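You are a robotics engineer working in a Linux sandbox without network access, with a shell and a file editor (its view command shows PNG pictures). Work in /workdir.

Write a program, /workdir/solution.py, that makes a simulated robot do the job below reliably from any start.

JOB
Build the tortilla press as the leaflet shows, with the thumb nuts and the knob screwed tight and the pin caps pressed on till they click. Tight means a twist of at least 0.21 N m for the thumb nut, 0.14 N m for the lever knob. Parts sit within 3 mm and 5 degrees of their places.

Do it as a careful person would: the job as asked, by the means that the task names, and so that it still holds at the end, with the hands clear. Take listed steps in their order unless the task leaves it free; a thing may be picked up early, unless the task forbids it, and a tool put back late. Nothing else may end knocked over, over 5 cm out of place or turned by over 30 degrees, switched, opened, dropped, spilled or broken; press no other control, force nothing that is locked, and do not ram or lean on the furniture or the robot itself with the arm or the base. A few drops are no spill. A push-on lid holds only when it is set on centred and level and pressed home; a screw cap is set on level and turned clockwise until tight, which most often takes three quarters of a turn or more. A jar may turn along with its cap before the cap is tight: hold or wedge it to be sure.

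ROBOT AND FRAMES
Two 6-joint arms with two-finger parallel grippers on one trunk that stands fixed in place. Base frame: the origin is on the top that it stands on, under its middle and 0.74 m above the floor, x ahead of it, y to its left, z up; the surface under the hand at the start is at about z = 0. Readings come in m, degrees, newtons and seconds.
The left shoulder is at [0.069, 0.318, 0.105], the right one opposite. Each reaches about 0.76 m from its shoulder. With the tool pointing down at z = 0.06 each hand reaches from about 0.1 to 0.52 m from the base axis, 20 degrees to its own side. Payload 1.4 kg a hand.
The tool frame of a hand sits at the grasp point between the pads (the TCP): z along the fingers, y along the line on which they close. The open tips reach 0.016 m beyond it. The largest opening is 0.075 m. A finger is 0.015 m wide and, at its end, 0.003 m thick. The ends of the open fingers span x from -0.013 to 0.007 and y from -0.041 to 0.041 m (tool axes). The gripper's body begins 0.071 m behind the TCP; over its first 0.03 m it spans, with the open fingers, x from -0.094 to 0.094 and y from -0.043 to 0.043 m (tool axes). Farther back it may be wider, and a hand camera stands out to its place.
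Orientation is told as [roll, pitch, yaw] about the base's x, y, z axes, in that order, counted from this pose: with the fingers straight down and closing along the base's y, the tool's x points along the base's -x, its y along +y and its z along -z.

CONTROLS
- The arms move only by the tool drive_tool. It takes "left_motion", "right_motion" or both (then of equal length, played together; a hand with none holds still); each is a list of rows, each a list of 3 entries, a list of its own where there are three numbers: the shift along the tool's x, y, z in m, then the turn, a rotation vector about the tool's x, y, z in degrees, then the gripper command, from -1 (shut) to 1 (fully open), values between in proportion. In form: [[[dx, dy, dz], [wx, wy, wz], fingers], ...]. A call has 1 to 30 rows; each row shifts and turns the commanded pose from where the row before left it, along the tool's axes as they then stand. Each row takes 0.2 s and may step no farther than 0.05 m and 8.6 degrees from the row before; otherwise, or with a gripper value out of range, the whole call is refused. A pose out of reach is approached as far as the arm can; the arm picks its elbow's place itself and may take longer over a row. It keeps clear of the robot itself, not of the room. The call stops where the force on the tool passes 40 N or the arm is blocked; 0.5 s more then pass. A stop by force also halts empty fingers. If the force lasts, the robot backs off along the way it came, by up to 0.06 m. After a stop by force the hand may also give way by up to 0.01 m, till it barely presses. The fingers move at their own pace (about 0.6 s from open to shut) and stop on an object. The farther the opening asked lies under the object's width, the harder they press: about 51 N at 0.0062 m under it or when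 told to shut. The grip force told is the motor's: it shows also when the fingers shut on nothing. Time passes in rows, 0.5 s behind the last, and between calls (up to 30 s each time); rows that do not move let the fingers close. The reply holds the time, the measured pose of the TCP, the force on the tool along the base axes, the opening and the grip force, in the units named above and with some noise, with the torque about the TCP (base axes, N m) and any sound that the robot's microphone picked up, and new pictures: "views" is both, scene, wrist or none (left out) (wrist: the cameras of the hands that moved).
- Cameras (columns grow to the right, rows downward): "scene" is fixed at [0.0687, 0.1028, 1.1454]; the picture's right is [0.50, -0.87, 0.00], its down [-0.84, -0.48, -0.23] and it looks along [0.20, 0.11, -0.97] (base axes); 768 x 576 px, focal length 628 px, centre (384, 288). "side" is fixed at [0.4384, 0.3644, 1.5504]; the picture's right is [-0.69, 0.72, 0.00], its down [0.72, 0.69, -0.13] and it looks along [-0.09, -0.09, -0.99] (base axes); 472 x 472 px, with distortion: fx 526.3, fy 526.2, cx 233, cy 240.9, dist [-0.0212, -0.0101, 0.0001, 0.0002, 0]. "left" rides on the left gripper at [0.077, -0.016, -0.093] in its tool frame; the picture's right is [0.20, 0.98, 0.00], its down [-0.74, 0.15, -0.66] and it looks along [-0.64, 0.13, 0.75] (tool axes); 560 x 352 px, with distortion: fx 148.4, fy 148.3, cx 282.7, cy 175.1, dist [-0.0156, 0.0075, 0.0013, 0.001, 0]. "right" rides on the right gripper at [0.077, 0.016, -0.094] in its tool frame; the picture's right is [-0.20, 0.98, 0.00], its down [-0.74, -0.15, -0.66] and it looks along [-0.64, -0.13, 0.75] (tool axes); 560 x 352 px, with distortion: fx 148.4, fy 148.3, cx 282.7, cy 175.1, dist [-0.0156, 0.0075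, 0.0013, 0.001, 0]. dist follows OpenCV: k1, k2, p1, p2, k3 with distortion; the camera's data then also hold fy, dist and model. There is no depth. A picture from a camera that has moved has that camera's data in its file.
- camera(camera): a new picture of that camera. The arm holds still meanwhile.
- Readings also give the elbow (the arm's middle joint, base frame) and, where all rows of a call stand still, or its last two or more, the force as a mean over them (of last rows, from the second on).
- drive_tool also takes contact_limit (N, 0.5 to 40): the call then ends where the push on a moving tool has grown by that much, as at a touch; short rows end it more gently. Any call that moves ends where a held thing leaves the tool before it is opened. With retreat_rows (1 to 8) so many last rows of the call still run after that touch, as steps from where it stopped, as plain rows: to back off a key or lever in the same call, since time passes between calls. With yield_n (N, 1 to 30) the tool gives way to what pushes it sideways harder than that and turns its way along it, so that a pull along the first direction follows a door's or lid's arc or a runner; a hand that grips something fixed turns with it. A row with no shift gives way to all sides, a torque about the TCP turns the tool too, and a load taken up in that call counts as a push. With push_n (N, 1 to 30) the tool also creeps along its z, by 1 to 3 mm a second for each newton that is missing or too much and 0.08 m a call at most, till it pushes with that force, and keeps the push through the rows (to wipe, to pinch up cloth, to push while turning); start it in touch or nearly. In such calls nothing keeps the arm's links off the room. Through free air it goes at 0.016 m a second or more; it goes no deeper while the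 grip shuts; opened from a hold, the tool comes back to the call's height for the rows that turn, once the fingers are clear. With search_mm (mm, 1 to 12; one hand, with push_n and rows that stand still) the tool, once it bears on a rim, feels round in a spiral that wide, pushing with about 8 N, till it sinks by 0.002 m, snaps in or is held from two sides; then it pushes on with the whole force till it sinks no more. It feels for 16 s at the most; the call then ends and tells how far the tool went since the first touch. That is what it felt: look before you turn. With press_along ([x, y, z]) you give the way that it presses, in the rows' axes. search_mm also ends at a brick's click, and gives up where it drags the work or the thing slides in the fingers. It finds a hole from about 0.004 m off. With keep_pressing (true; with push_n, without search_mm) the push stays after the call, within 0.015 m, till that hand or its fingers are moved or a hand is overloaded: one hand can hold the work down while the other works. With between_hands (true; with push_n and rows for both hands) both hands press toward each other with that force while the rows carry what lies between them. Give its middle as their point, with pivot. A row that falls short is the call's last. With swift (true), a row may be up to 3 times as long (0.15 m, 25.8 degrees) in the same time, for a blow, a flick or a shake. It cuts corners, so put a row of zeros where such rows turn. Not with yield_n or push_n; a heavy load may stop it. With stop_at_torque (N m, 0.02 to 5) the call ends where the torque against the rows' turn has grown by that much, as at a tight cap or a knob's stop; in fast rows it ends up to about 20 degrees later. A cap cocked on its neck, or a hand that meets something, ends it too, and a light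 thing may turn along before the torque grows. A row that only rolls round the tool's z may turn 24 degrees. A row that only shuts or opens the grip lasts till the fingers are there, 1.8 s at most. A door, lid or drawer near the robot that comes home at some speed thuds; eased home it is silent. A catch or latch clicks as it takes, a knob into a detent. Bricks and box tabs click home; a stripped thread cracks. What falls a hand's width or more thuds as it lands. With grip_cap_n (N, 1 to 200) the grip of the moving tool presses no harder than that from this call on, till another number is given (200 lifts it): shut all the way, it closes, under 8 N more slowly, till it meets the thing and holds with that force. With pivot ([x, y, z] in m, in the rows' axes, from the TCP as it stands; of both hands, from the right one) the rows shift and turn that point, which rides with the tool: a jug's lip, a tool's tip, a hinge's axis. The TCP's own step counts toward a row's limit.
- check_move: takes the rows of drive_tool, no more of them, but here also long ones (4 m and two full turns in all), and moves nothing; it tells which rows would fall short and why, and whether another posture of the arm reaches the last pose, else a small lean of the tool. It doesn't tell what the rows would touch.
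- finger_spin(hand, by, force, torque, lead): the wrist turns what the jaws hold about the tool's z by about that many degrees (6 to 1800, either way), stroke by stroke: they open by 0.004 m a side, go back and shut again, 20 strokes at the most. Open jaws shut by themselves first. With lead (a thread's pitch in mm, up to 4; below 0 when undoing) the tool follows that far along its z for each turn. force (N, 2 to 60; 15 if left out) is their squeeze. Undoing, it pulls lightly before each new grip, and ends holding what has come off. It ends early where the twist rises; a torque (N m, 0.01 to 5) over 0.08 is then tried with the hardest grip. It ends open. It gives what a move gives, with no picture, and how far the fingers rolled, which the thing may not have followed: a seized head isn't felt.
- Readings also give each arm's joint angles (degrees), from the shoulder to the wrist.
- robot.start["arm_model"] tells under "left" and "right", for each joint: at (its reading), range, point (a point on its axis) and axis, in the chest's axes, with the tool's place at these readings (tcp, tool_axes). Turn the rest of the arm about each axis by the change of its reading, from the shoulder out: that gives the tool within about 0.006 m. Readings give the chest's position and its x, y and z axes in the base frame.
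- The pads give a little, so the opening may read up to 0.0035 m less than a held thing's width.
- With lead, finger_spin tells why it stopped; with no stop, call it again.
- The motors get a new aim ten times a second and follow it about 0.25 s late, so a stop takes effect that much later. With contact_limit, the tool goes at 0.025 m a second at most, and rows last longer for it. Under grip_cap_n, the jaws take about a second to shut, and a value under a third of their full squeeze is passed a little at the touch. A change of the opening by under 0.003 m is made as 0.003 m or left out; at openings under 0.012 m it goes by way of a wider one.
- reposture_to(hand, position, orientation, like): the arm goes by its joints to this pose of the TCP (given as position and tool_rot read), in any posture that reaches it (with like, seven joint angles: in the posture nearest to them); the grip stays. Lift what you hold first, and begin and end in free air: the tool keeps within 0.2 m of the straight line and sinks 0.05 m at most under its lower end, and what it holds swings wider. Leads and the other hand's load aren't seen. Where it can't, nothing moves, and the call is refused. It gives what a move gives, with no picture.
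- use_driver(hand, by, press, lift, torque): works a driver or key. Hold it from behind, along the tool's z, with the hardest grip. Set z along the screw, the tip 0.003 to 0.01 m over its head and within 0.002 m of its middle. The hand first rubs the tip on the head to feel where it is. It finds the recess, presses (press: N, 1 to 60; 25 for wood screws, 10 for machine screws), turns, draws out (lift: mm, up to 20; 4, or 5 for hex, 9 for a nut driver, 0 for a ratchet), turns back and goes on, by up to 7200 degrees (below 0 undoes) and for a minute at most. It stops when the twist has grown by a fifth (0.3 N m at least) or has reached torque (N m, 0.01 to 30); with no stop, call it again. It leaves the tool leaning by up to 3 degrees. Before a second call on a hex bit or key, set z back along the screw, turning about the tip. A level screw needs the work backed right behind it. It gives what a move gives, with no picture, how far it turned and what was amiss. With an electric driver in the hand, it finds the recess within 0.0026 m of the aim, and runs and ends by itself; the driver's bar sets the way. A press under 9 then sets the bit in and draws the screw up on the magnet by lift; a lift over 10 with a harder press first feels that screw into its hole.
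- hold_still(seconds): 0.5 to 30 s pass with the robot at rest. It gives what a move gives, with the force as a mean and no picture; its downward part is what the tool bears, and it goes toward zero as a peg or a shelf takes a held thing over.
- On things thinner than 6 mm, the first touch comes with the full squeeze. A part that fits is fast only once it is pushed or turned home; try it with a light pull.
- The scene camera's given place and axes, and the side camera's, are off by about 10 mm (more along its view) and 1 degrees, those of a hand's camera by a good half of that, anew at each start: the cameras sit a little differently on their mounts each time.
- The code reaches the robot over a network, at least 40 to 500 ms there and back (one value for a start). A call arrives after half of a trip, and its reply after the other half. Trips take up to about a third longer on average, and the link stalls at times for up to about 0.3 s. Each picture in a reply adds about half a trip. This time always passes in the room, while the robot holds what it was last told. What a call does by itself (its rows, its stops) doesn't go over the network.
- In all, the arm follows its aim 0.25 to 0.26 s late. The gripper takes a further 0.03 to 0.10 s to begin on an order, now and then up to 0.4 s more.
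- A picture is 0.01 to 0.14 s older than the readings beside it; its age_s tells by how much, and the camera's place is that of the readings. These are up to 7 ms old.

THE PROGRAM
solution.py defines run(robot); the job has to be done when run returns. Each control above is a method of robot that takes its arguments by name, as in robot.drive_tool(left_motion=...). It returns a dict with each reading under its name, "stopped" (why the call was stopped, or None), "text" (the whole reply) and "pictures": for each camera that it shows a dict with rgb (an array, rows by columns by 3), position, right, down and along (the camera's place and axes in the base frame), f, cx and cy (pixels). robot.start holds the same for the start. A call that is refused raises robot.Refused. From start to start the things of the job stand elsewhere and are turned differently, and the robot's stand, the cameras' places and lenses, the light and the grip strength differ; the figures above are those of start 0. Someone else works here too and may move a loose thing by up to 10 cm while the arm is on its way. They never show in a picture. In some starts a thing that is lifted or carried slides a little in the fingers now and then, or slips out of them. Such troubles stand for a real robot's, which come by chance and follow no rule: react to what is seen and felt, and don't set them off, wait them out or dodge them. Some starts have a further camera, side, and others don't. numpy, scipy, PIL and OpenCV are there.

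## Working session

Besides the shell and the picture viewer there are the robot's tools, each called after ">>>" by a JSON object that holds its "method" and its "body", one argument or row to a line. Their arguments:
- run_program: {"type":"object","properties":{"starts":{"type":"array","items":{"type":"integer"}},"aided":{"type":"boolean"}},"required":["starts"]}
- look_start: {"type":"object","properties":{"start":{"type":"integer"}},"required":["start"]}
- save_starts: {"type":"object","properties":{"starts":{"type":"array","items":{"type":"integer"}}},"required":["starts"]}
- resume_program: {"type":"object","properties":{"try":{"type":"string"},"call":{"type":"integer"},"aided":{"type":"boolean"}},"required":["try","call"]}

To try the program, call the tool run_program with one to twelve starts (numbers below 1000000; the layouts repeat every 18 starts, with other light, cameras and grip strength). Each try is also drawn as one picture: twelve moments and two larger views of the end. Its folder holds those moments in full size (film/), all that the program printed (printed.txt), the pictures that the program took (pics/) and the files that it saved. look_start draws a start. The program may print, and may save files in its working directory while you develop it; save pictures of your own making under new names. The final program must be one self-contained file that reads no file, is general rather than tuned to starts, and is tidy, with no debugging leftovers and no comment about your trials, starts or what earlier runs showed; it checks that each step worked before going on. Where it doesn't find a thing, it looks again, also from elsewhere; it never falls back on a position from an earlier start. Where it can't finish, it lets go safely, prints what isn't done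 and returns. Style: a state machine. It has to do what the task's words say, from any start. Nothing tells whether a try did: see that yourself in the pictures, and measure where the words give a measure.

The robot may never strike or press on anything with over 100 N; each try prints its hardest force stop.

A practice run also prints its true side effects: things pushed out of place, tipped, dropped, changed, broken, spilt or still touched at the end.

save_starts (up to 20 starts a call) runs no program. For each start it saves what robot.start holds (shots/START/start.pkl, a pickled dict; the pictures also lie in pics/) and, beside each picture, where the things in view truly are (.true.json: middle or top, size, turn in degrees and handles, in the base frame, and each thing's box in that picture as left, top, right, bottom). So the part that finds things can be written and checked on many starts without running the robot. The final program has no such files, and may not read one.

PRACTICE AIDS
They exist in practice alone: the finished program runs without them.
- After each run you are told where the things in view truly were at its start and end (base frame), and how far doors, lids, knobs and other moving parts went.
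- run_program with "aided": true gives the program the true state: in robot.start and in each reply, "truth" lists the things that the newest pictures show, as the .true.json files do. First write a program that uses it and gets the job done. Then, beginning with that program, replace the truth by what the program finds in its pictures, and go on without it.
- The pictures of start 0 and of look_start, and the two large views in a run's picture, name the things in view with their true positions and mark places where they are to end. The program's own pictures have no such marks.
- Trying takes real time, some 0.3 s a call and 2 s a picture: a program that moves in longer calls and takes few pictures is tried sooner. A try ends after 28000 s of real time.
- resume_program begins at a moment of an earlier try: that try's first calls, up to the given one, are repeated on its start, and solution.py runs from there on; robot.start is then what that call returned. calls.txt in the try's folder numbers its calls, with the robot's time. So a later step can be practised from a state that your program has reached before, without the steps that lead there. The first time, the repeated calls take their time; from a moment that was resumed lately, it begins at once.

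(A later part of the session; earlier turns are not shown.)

```bash
cd /workdir; wc src/*; ls dev
```

```text
   136    563   3807 src/s01_math.py
   289   1682  13239 src/s02_shapes.py
   230   1573  12518 src/s03_vision.py
   129    550   4895 src/s04_belief.py
   213   1355  10222 src/s05_arm.py
   176   1063   9133 src/s06_space.py
   115    793   5991 src/s07_grips.py
   236   1385  11829 src/s08_rig.py
   403   2602  22334 src/s09_search.py
   175   1250  10261 src/s10_plan.py
   182   1106   9439 src/s11_skills.py
   307   1312  14362 src/s12_job.py
  2591  15234 128030 total
build.sh
cams.pkl
cams2.pkl
cams3.pkl
capcrop.py
cmp.py
crop.py
e1.py
e2.py
e2b.py
e3.py
e4.py
e4b.py
e5.py
e6.py
ed.py
exp_base.py
fit.py
geo.py
hook.py
kin.py
last.py
lib.py
lib0.py
mounts.pkl
mounts0.pkl
par.json
par0.json
par1.json
par2.json
par_ba.json
par_shapes.py
parts_p.py
plan0.py
seg.sh
show.sh
sum.sh
t_ba.py
t_ba2.py
t_ba_f.py
t_c2.py
t_cam.py
t_cap.py
t_chk.py
t_chk2.py
t_chk3.py
t_chk4.py
t_close.py
t_col.py
t_crop.py
t_feas.py
t_fing.py
t_k1.py
t_k2.py
t_kin0.py
t_l.py
t_l2.py
t_lf.py
t_lv.py
t_m.py
t_m2.py
t_map.py
t_ov.py
t_ov2.py
t_pair.py
t_pin.py
t_pl2.py
t_pl3.py
t_pl4.py
t_plan.py
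t_pm.py
t_rp.py
t_s1.py
t_s2.py
t_s3.py
t_s3b.py
t_s4.py
t_sag.py
t_top.py
t_v.py
t_x.py
t_z.py
truth.py
viz.py
x0.py
x1.py
x10.py
x11.py
x12.py
x13.py
x14.py
x15.py
x16.py
x17.py
x2.py
x3.py
x4.py
x5.py
x6.py
x7.py
x8.py
x9.py
```

```bash
cd /workdir; cat src/s11* src/s12*
```

```text
# ---------------------------------------------------------------------------------------------
# Picking, placing, pressing and screwing
# ---------------------------------------------------------------------------------------------

THREAD_RUN, THREAD_PITCH = 0.006, 0.001
TIGHT = {"nut": 0.3, "knob": 0.2}
CLUTCH_GRIP, FULL_GRIP = 18, 200
WIGGLE = (0.4, -0.4, 0.4, -0.4, 0.4, -0.4, 0.35, -0.25, 0.12, 0)
LEAD, HARDEST_PUSH = 0.012, 6


class Hands(Planner):
    def drive(self, plans, **options):
        stopped = super().drive(plans, **options)
        for arm in self.arms:
            if arm.held and arm.width < HANDLING[arm.held.kind].width - 0.008:
                thing = self.unload(arm, None)
                self.forget(thing)
                raise Trouble(f"the {thing.kind} slipped out of the fingers")
        return stopped

    def unload(self, arm, parent):
        thing, arm.held, arm.joints.load = arm.held, None, []
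        thing.hand_to(parent)
        return thing

    def close_in(self, arm, thing, grip, way, distance):
        """From that far off along way, looks once more and brings the open fingers round a thing."""
        self.settle(arm, raised(thing.pose @ grip, 0.8 * distance, way), 2 * MM, tries=2)
        self.look(arm, thing)
        if self.slide(arm, raised(thing.pose @ grip, 0.003, way)):
            raise Trouble(f"the hand met something on its way to the {thing.kind}")
        self.settle(arm, thing.pose @ grip, 1 * MM, tries=3)

    def squeeze(self, arm, thing):
        if self.drive({arm: [(arm.aim, SHUT)] * 2}, grip_cap_n=FULL_GRIP):
            raise Trouble("the fingers were stopped")
        if not -0.005 < arm.width - HANDLING[thing.kind].width < 0.003:
            raise Trouble(f"the fingers closed to {arm.width:.4f} m on the {thing.kind}")

    def grasp(self, arm, thing, grip, way):
        """Takes a thing into the hand, from the hover over it."""
        self.close_in(arm, thing, grip, way, HOVER)
        self.squeeze(arm, thing)
        slip = untwist(inv(arm.hand.pose) @ thing.pose @ grip) * (1, 0, 1, 0, 1, 0)
        thing.put(arm.hand, twist(slip) @ inv(grip), spread(0.01, 0.01))
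        thing.blur(thing.looseness((0.8, 0.3, 0.6), (0.7, 1.5, 0.7), arm.hand.pose @ shift(z=0.008)))
        centre = apply(thing.local, CENTRES_OF_MASS.get(thing.kind, thing.shape.middle))
        arm.held, arm.joints.load = thing, [(6, centre, MASSES[thing.kind] * GRAVITY)]

    def take_hold(self, arm, thing, grip):
        """Grips a pin's head or a cap where it sits."""
        way = -(thing.pose @ grip)[:3, 2]
        self.travel(arm, self.reach(arm, raised(thing.pose @ grip, HOVER, way)), HANDLING[thing.kind].width + WIDE)
        self.look(arm, thing, thing.parent)
        self.close_in(arm, thing, grip, way, HOVER)
        self.squeeze(arm, thing)

    def let_go(self, arm, parent=None):
        """Eases off and opens the fingers a little."""
        if arm.held:
            self.unload(arm, parent)
        plan = self.rows_through(arm, [arm.q], 0.01)
        aim = plan[-1][0]
        self.drive({arm: plan + [(aim, arm.opening)] + [(aim, min(arm.width + NARROW + 1 * MM, FULL_OPENING))] * 2})

    def draw_off(self, arm, way):
        """Moves straight out along way or, where that is cramped, along the way with the most room."""
        aside = [unit(ring(disc(1, corners=8), slope)) for slope in (1, 0.15)]
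        ways = np.vstack([way, Z, -arm.hand.pose[:3, 2], *aside])
        poses = raised(arm.hand.pose, np.linspace(0, HOVER, 8)[1:], ways[:, None])
        qs = arm.solve(poses)
        reached = np.cumprod(arm.slack(qs) > 0, 1) > 0
        scores = np.full(reached.shape, -1 * MM)
        scores[reached] = np.minimum(self.space(arm).clearance(qs[reached]), 2 * MM)
        best = (scores.sum(1) + 6 * MM * (np.arange(len(ways)) == 0)).argmax()
        if reached[best, 0] and self.slide(arm, poses[best][reached[best]][-1]):
            raise Trouble(f"the {arm.name} hand did not come free")

    def holding_at(self, arm, T):
        return T @ inv(arm.held.local)

    def align(self, arm, viewers, anchor, seat, *guides):
        """Looks and corrects until the held part stands at seat in anchor's frame."""
        for _ in range(4):
            for viewer in viewers:
                self.look(viewer, arm.held, anchor, *guides)
            T = self.holding_at(arm, anchor.pose @ seat)
            if self.miss(arm, T) < 0.7 * MM:
                return
            self.settle(arm, T, 0.7 * MM, tries=3)

    def wiggle_to(self, arm, T, push=None):
        """Goes over to a pose near by under a fading wiggle; may push with a force as well."""
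        q = self.reach(arm, T)
        shares = np.minimum(np.arange(1, len(WIGGLE) + 1) / 6, 1)
        aims = arm.aim + np.outer(shares, arm.command(q, push) - arm.aim) + np.outer(WIGGLE, quiet_dither(q))
        return self.drive({arm: [(aim, arm.opening) for aim in aims]})

    def short_of(self, arm, T, way):
        """How far the held part's keys have yet to go along way until the hand is at T."""
        keys = apply(arm.held.local, HANDLING[arm.held.kind].keys)
        return ((apply(T, keys) - apply(arm.hand.pose, keys)) @ way).max()

    def work_in(self, arm, T, way, rim):
        """Works the held part along way until the hand is at T; tells how far short it stays.

        Stuck on the rim, which lies that far before T, it taps round about; past it, it pushes harder.
        """
        taps = list(T @ arm.held.local @ TAPS[arm.held.kind] @ inv(arm.held.local))
        force, short = 0.0, self.short_of(arm, T, way)
        while short > 1 * MM:
            aimed = max(short - LEAD, -0.002)
            if self.wiggle_to(arm, raised(T, aimed, -way), force * way):
                break
            before, short = short, self.short_of(arm, T, way)
            on_rim = short > rim - max(0.0025, rim / 7)
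            L('WORK',round(short/MM,1),'force',force,'taps',len(taps),mmdeg(inv(T@arm.held.local)@arm.held.pose))
            if before - short > 0.003 and short - aimed < 0.0055:
                force = max(force - 1, 0)
            elif short < 0.0025 or (on_rim and not taps) or (force == HARDEST_PUSH and before - short < 1 * MM):
                break
            elif on_rim:
                T, force = taps.pop(0), 0.0
                self.wiggle_to(arm, raised(T, max(rim, short) + 0.003, -way))
                short = self.short_of(arm, T, way)
            else:
                force = min(force + 1.5, HARDEST_PUSH)
        return short

    def press_together(self, pushes):
        """Pushes each hand along its way, harder and harder, until a snap is heard."""
        postures, snaps = {arm: arm.q for arm in pushes}, self.snaps

        def lean_in(force, rows):
            aims = {arm: arm.command(postures[arm], way * force) for arm, way in pushes.items()}
            rows = max(rows, *(int(np.abs(aims[arm] - arm.aim).sum() / 6) + 1 for arm in pushes))
            shares = np.r_[np.arange(1, rows + 1) / rows, 1, 1]
            return self.drive({arm: [(arm.aim + (aims[arm] - arm.aim) * share, arm.opening) for share in shares]
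                               for arm in pushes})

        for force in (5, 10, 13, 15, 17, 19, 21):
            if lean_in(force, 4) or self.snaps > snaps:
                break
        lean_in(0, 8)

    def swing(self, arm, axis, grip, start, end, stride, opening):
        """A plan that turns the hand about the z of axis from one angle to another."""
        angles = np.linspace(start, end, 1 + max(1, int(np.ceil(abs(end - start) / stride))))[1:]
        return [(arm.command(q), opening) for q in self.reach(arm, axis @ turn(2, angles) @ grip)]

    def screw(self, strokes, thing, anchor, height):
        """Screws down the part between the fingers, which stands that high over its seat on anchor."""
        arm, grip, sweep = strokes.arm, strokes.grip, strokes.sweep
        opening = HANDLING[thing.kind].width + WIDE
        turned = angle = 0.0

        def stroke(stride, length, **options):
            nonlocal turned, angle
            axis = raised(anchor.pose @ strokes.axis, max(height - turned / 360 * THREAD_PITCH, 0) - 0.5 * MM)
            if angle < -sweep + length / 2:
                back = self.swing(arm, raised(axis, 1 * MM), grip, angle, 0, 18, opening)
                self.drive({arm: [(arm.aim, opening)] * 2 + back}, swift=True)
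                angle = 0.0
            plan = self.swing(arm, axis, grip, angle, max(angle - length, -sweep), stride, SHUT)
            stopped = self.drive({arm: [(arm.aim, SHUT)] + plan}, swift=stride > 8, **options)
            if abs(arm.width - HANDLING[thing.kind].width) > 0.005:
                raise Trouble(f"the fingers missed the {thing.kind}")
            done = (angle - heading(inv(axis) @ arm.hand.pose @ inv(grip)) + 30) % 360 - 30
            turned, angle = turned + done, angle - done
            L('STROKE',round(done),round(turned),stopped); truth_report(self,'knob','nut')
            return bool(stopped) and "torque" in stopped, done

        while turned < 3600 and not stroke(15, sweep, stop_at_torque=0.25, grip_cap_n=CLUTCH_GRIP)[0]:
            pass
        for _ in range(8):
            stopped, done = stroke(2, 56, stop_at_torque=TIGHT[thing.kind], grip_cap_n=FULL_GRIP)
            if stopped and done < 12:
                return
        raise Trouble(f"the {thing.kind} does not get tight")


# ---------------------------------------------------------------------------------------------
# The job as a state machine: each state returns the next one
# ---------------------------------------------------------------------------------------------

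ATTEMPTS_A_STEP = 20
STRAIGHT = 0.002


class Job(Hands):
    def __init__(self, robot):
        super().__init__(robot)
        self.fitted = {}
        self.done = self.attempts = 0
        self.move = None

    def run(self, state):
        while state:
            try:
                state = state()
            except Trouble as trouble:
                print(f"{self.step.name}: {trouble}")
                for arm in self.arms:
                    arm.mishaps.append(arm.hand.pose)
                self.attempts += 1
                state = self.recover
            if self.attempts > ATTEMPTS_A_STEP:
                state = self.give_up()

    @property
    def step(self):
        return LEAFLET[min(self.done, len(LEAFLET) - 1)]

    @property
    def base(self):
        return self.fitted["base"]

    @property
    def anchor(self):
        return self.fitted[self.step.anchor]

    @property
    def pin(self):
        """The pin that this step's cap goes on."""
        return self.fitted[self.step.name.replace("cap", "pin")] if self.step.kind == "cap" else None

    def loose(self, kind):
        return [thing for thing in self.things if thing.kind == kind and thing.parent is None]

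    def survey(self):
        for arm in self.arms:
            self.wrist_picture(arm)
        self.tour(lambda: self.missing)
        for arm in self.arms:
            for base in self.loose("base"):
                base.seen_close = False
                self.inspect(base, [arm])
        if not self.loose("base"):
            raise Trouble("the base is not to be found")
        for thing in sorted(self.things, key=lambda thing: -thing.centre[1]):
            if thing.kind != "leaflet":
                self.inspect(thing, self.nearest_arms(thing))
        self.fitted["base"] = self.loose("base")[0]
        return self.next_step

    def next_step(self):
        if self.done == len(LEAFLET):
            return self.finish
        if self.step.name not in self.fitted:
            return self.choose
        return self.tighten if self.step.kind in SCREWED else self.press if self.pin else self.review

    def tick_off(self):
        print(f"{self.step.name}: done")
        self.done, self.attempts = self.done + 1, 0
        for arm in self.arms:
            arm.mishaps.clear()
        return self.next_step

    def choose(self):
        kind = self.step.kind
        self.attempts += 1
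        self.scan_with("scene")
        self.seek(kind, lambda: not self.loose(kind))
        for thing in self.loose(kind):
            self.inspect(thing, self.nearest_arms(thing))
        if not self.loose(kind):
            raise Trouble(f"no {kind} is to be found")
        self.move = self.plan_move(self.loose(kind), self.anchor.pose @ self.step.seat, self.pin)
        return self.fetch

    def fetch(self):
        _, arm, thing, grip, way, *_ = self.move
        opening, expected, missing = HANDLING[thing.kind].width + WIDE, thing.pose, len(self.missing)
        self.park(self.other(arm))
        self.travel(arm, self.reach(arm, raised(thing.pose @ grip, HOVER, way)), opening)
        if not self.look(arm, thing, others=5) and thing in self.things:
            self.forget(thing)
        if len(self.missing) > missing:
            self.scan_with(arm)
            return self.choose
        distance, angle = apart(expected, thing.pose)
        room = self.space(arm, opening, [thing]).rate(thing.pose @ grip, way, HOVER)
        if distance > 0.008 or angle > 6 or not np.isfinite(room):
            return self.choose
        self.grasp(arm, thing, grip, way)
        self.draw_off(arm, way)
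        self.look(arm, thing)
        return self.set_down if self.move.is_relay else self.fit

    def set_down(self):
        """Puts the held part on the table."""
        _, arm, thing, _, _, place, _ = self.move
        self.travel(arm, self.reach(arm, self.holding_at(arm, raised(place, 0.02))))
        self.look(arm, thing, others=4)
        self.settle(arm, self.holding_at(arm, raised(place, 0.012)), 2 * MM, tries=2)
        self.wiggle_to(arm, self.holding_at(arm, raised(place, -0.002)))
        if self.short_of(arm, self.holding_at(arm, place), -Z) > 0.005:
            raise Trouble(f"something is in the way under the {thing.kind}")
        self.let_go(arm)
        self.square_up(thing)
        lying = GUISES[thing.kind].lying
        thing.put(None, shift(*thing.pose[:2, 3]) @ turn(2, heading(thing.pose)) @ lying, spread(0.01, 0.01))
        thing.blur(thing.looseness((3, 3, 0.15), (0.05, 0.05, 2)))
        self.draw_off(arm, Z)
        self.look(arm, thing)
        return self.next_step

    def square_up(self, thing):
        """Of a thing's like turns, counts from the one that stands upright and faces like the base."""
        turns = HANDLING[thing.kind].turns
        poses = inv(self.base.pose) @ thing.pose @ turns
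        thing.rebase(turns[(2 * poses[:, 2, 2] + poses[:, 0, 0]).argmax()])

    def fit(self):
        """Brings the held part to its seat."""
        _, arm, thing, _, _, place, _ = self.move
        how, anchor, pin, snaps = HANDLING[thing.kind], self.anchor, self.pin, self.snaps
        seat = self.step.seat @ min(how.seat_turns, key=lambda T: apart(anchor.pose @ self.step.seat @ T, place)[1])
        if pin:
            self.steady_pin(arm, self.holding_at(arm, anchor.pose @ seat))
        self.travel(arm, self.reach(arm, self.holding_at(arm, anchor.pose @ raised(seat, how.travel, how.way))))
        viewers = self.insert(arm, anchor, seat, how.travel)
        if pin:
            way = anchor.pose[:3, 1]
            self.press_together({arm: way, self.other(arm): -way})
            self.let_go(self.other(arm))
        self.fitted[self.step.name] = thing
        self.leave(arm, thing)
        if pin:
            self.draw_off(self.other(arm), -self.other(arm).hand.pose[:3, 2])
        self.check_seat(viewers, self.step, THREAD_RUN if thing.kind in SCREWED else 0)
        return self.review if pin and self.snaps > snaps else self.next_step

    def leave(self, arm, thing):
        """Lets go of a part that is now on the press."""
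        self.let_go(arm, self.base)
        self.square_up(thing)
        self.nudge_base(0.3)
        thing.blur(thing.looseness(0.7, 0.5))
        self.draw_off(arm, Z if HANDLING[thing.kind].way is Z else -arm.hand.pose[:3, 2])

    def steady_pin(self, arm, T):
        """Has the other hand hold the pin's head, clear of this hand at T."""
        holds, costs = self.rate_pairs(arm, T[None], self.pin)
        if not np.isfinite(costs).any():
            raise Trouble("the other hand cannot hold the pin")
        other, hold = self.other(arm), holds[costs.argmin()]
        if not np.isfinite(self.space(other, without=[self.pin]).rate(hold, -hold[:3, 2], HOVER)):
            self.park(arm)
        self.take_hold(other, self.pin, inv(self.pin.pose) @ hold)

    def insert(self, arm, anchor, seat, travel):
        """Moves the held part from that far off to its seat on anchor; tells which hands looked on."""
        thing, how, other = arm.held, HANDLING[arm.held.kind], self.other(arm)
        thread = THREAD_RUN if thing.kind in SCREWED else 0
        hover, rest = raised(seat, travel, how.way), raised(seat, thread)
        guides, viewers = [self.base], [arm]
        if thing.kind == "cap":
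            guides, viewers = [self.base, self.pin], [other, arm]
        for attempt in range(3):
            if thing.kind in WATCHED or (attempt and thing.kind != "cap"):
                if self.watch(other, thing, self.base, self.line(arm, self.holding_at(arm, anchor.pose @ rest))):
                    viewers = [other, arm]
            self.nudge_base(1)
            self.align(arm, viewers, anchor, hover, *guides)
            short = self.work_in(arm, self.holding_at(arm, anchor.pose @ rest), -anchor.pose[:3, :3] @ how.way,
                                 travel - CLEARANCE - thread)
            for viewer in viewers:
                self.look(viewer, thing, self.base)
            L('SHORT',short/MM,'OFF',self.seat_error(thing,anchor.pose@rest)/MM,mmdeg(inv(anchor.pose@rest)@thing.pose)); truth_report(self,thing.kind)
            if max(short, self.seat_error(thing, anchor.pose @ rest)) < (0.007 if thing.kind in SWIVELLING else 0.0035):
                return viewers
            self.slide(arm, self.holding_at(arm, anchor.pose @ hover), 0.005)
        raise Trouble(f"the {thing.kind} does not go into its place")

    def seat_error(self, thing, T):
        keys = HANDLING[thing.kind].keys
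        return norm(apply(thing.pose, keys) - apply(T, keys)).max()

    def nudge_base(self, mm):
        self.base.blur(self.base.looseness((mm, mm, 0.01), (0.01, 0.01, mm / 3)))

    def check_seat(self, viewers, step, height=0.0):
        """Looks whether a part that was let go sits that high over its seat; if so, believes its fit."""
        thing, anchor, seat = self.fitted[step.name], self.fitted[step.anchor], raised(step.seat, height)
        seen = [self.look(viewer, thing, self.base) for viewer in viewers]
        L('LEFT',any(seen),self.seat_error(thing,anchor.pose@seat)/MM,mmdeg(inv(anchor.pose@seat)@thing.pose)); truth_report(self,thing.kind,'base')
        if self.seat_error(thing, anchor.pose @ seat) > 0.004 and thing.kind not in SWIVELLING:
            raise Trouble(f"the {thing.kind} is not in its place")
        offset = min((untwist(inv(thing.pose) @ anchor.pose @ seat @ T) for T in HANDLING[thing.kind].seat_turns), key=norm)
        information = np.linalg.inv(spread(*PLAY[thing.kind]))
        self.belief.absorb(anchor, thing, Fit(offset, information, information @ offset, 1, 1))

    def review(self):
        """Sets the plate or the lever straight again if the last step has swung it."""
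        step = [step for step in LEAFLET if step.kind in SWIVELLING and step.name in self.fitted][-1:]
        if not step or self.step.kind == "pin" or self.attempts > 4:
            return self.tick_off
        step, thing = step[0], self.fitted[step[0].name]
        if thing is not self.fitted[self.step.name]:
            thing.blur(thing.looseness((0.5, 0.7, 0.01), (0.01, 0.01, 1.2), thing.pose @ shift(*HANDLING[thing.kind].keys[0])))
            for arm in self.arms:
                self.look(arm, thing, self.base)
        L('REVIEW',thing.kind,self.seat_error(thing,self.base.pose@step.seat)/MM,mmdeg(inv(self.base.pose@step.seat)@thing.pose)); truth_report(self,thing.kind,'base')
        if self.seat_error(thing, self.base.pose @ step.seat) < STRAIGHT:
            return self.tick_off
        self.attempts += 1
        move = min((self.plan_regrip(arm, thing) for arm in self.arms), key=lambda move: move.cost)
        if move.cost > 100:
            return self.tick_off
        _, arm, _, grip, way, *_ = move
        self.park(self.other(arm))
        self.travel(arm, self.reach(arm, raised(thing.pose @ grip, HOVER, way)), HANDLING[thing.kind].width + WIDE)
        self.look(arm, thing, self.base)
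        self.grasp(arm, thing, grip, way)
        self.wiggle_to(arm, raised(arm.hand.pose, 0.003))
        viewers = self.insert(arm, self.base, step.seat, 0.003)
        self.leave(arm, thing)
        self.check_seat(viewers, step)
        return self.review

    def tighten(self):
        thing, anchor = self.fitted[self.step.name], self.anchor
        height = np.clip((inv(anchor.pose @ self.step.seat) @ thing.pose)[2, 3], 0, THREAD_RUN)
        strokes = self.plan_strokes(thing, anchor.pose @ self.step.seat)
        strokes = strokes._replace(axis=inv(anchor.pose) @ strokes.axis)
        arm = strokes.arm
        grip = inv(thing.pose) @ anchor.pose @ raised(strokes.axis, height) @ strokes.grip
        self.park(self.other(arm))
        self.travel(arm, self.reach(arm, raised(thing.pose @ grip, 0.02)), HANDLING[thing.kind].width + WIDE)
        self.look(arm, thing, self.base)
        self.close_in(arm, thing, grip, Z, 0.02)
        self.screw(strokes, thing, anchor, height)
        self.let_go(arm)
        thing.local = thing.local @ shift(z=-height)
        thing.blur(thing.looseness((0.3, 0.3, 3), 0.3))
        self.nudge_base(2)
        self.draw_off(arm, Z)
        self.check_seat([arm], self.step)
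        return self.review

    def press(self):
        """Takes a loose cap and its pin anew, with the stiffest holds, and presses them together."""
        cap, pin, snaps = self.fitted[self.step.name], self.pin, self.snaps
        way = self.anchor.pose[:3, 1]
        arm = min(self.arms, key=lambda arm: arm.side * way[1])
        poses, costs = self.rate_holds(arm, cap)
        costs = costs + self.rate_pairs(arm, poses, pin)[1].min(0, initial=np.inf)
        if not np.isfinite(costs).any():
            raise Trouble("the hands cannot hold the cap and its pin")
        self.park(arm)
        self.steady_pin(arm, poses[costs.argmin()])
        self.take_hold(arm, cap, inv(cap.pose) @ poses[costs.argmin()])
        self.press_together({arm: way, self.other(arm): -way})
        self.nudge_base(2)
        for each in self.arms:
            self.let_go(each)
            self.draw_off(each, -each.hand.pose[:3, 2])
        if self.snaps == snaps:
            raise Trouble("the cap does not click")
        return self.review

    def recover(self):
        """Frees both hands, putting down what they carry."""
        for arm in self.arms:
            if arm.opening == SHUT and arm.held in (None, *self.fitted.values()):
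                self.let_go(arm, self.base)
                self.draw_off(arm, -arm.hand.pose[:3, 2])
        for arm in self.arms:
            if arm.held:
                self.set_fingers(arm, SHUT)
                self.move = self.plan_set_down(arm)
                return self.set_down
        return self.next_step if self.fitted else self.survey

    def finish(self):
        for arm in self.arms:
            self.park(arm)
        print("The tortilla press is built.")

    def give_up(self):
        print("Not done:", ", ".join(step.name for step in LEAFLET[self.done:]))


def run(robot):
    job = Job(robot)
    job.run(job.survey)
```

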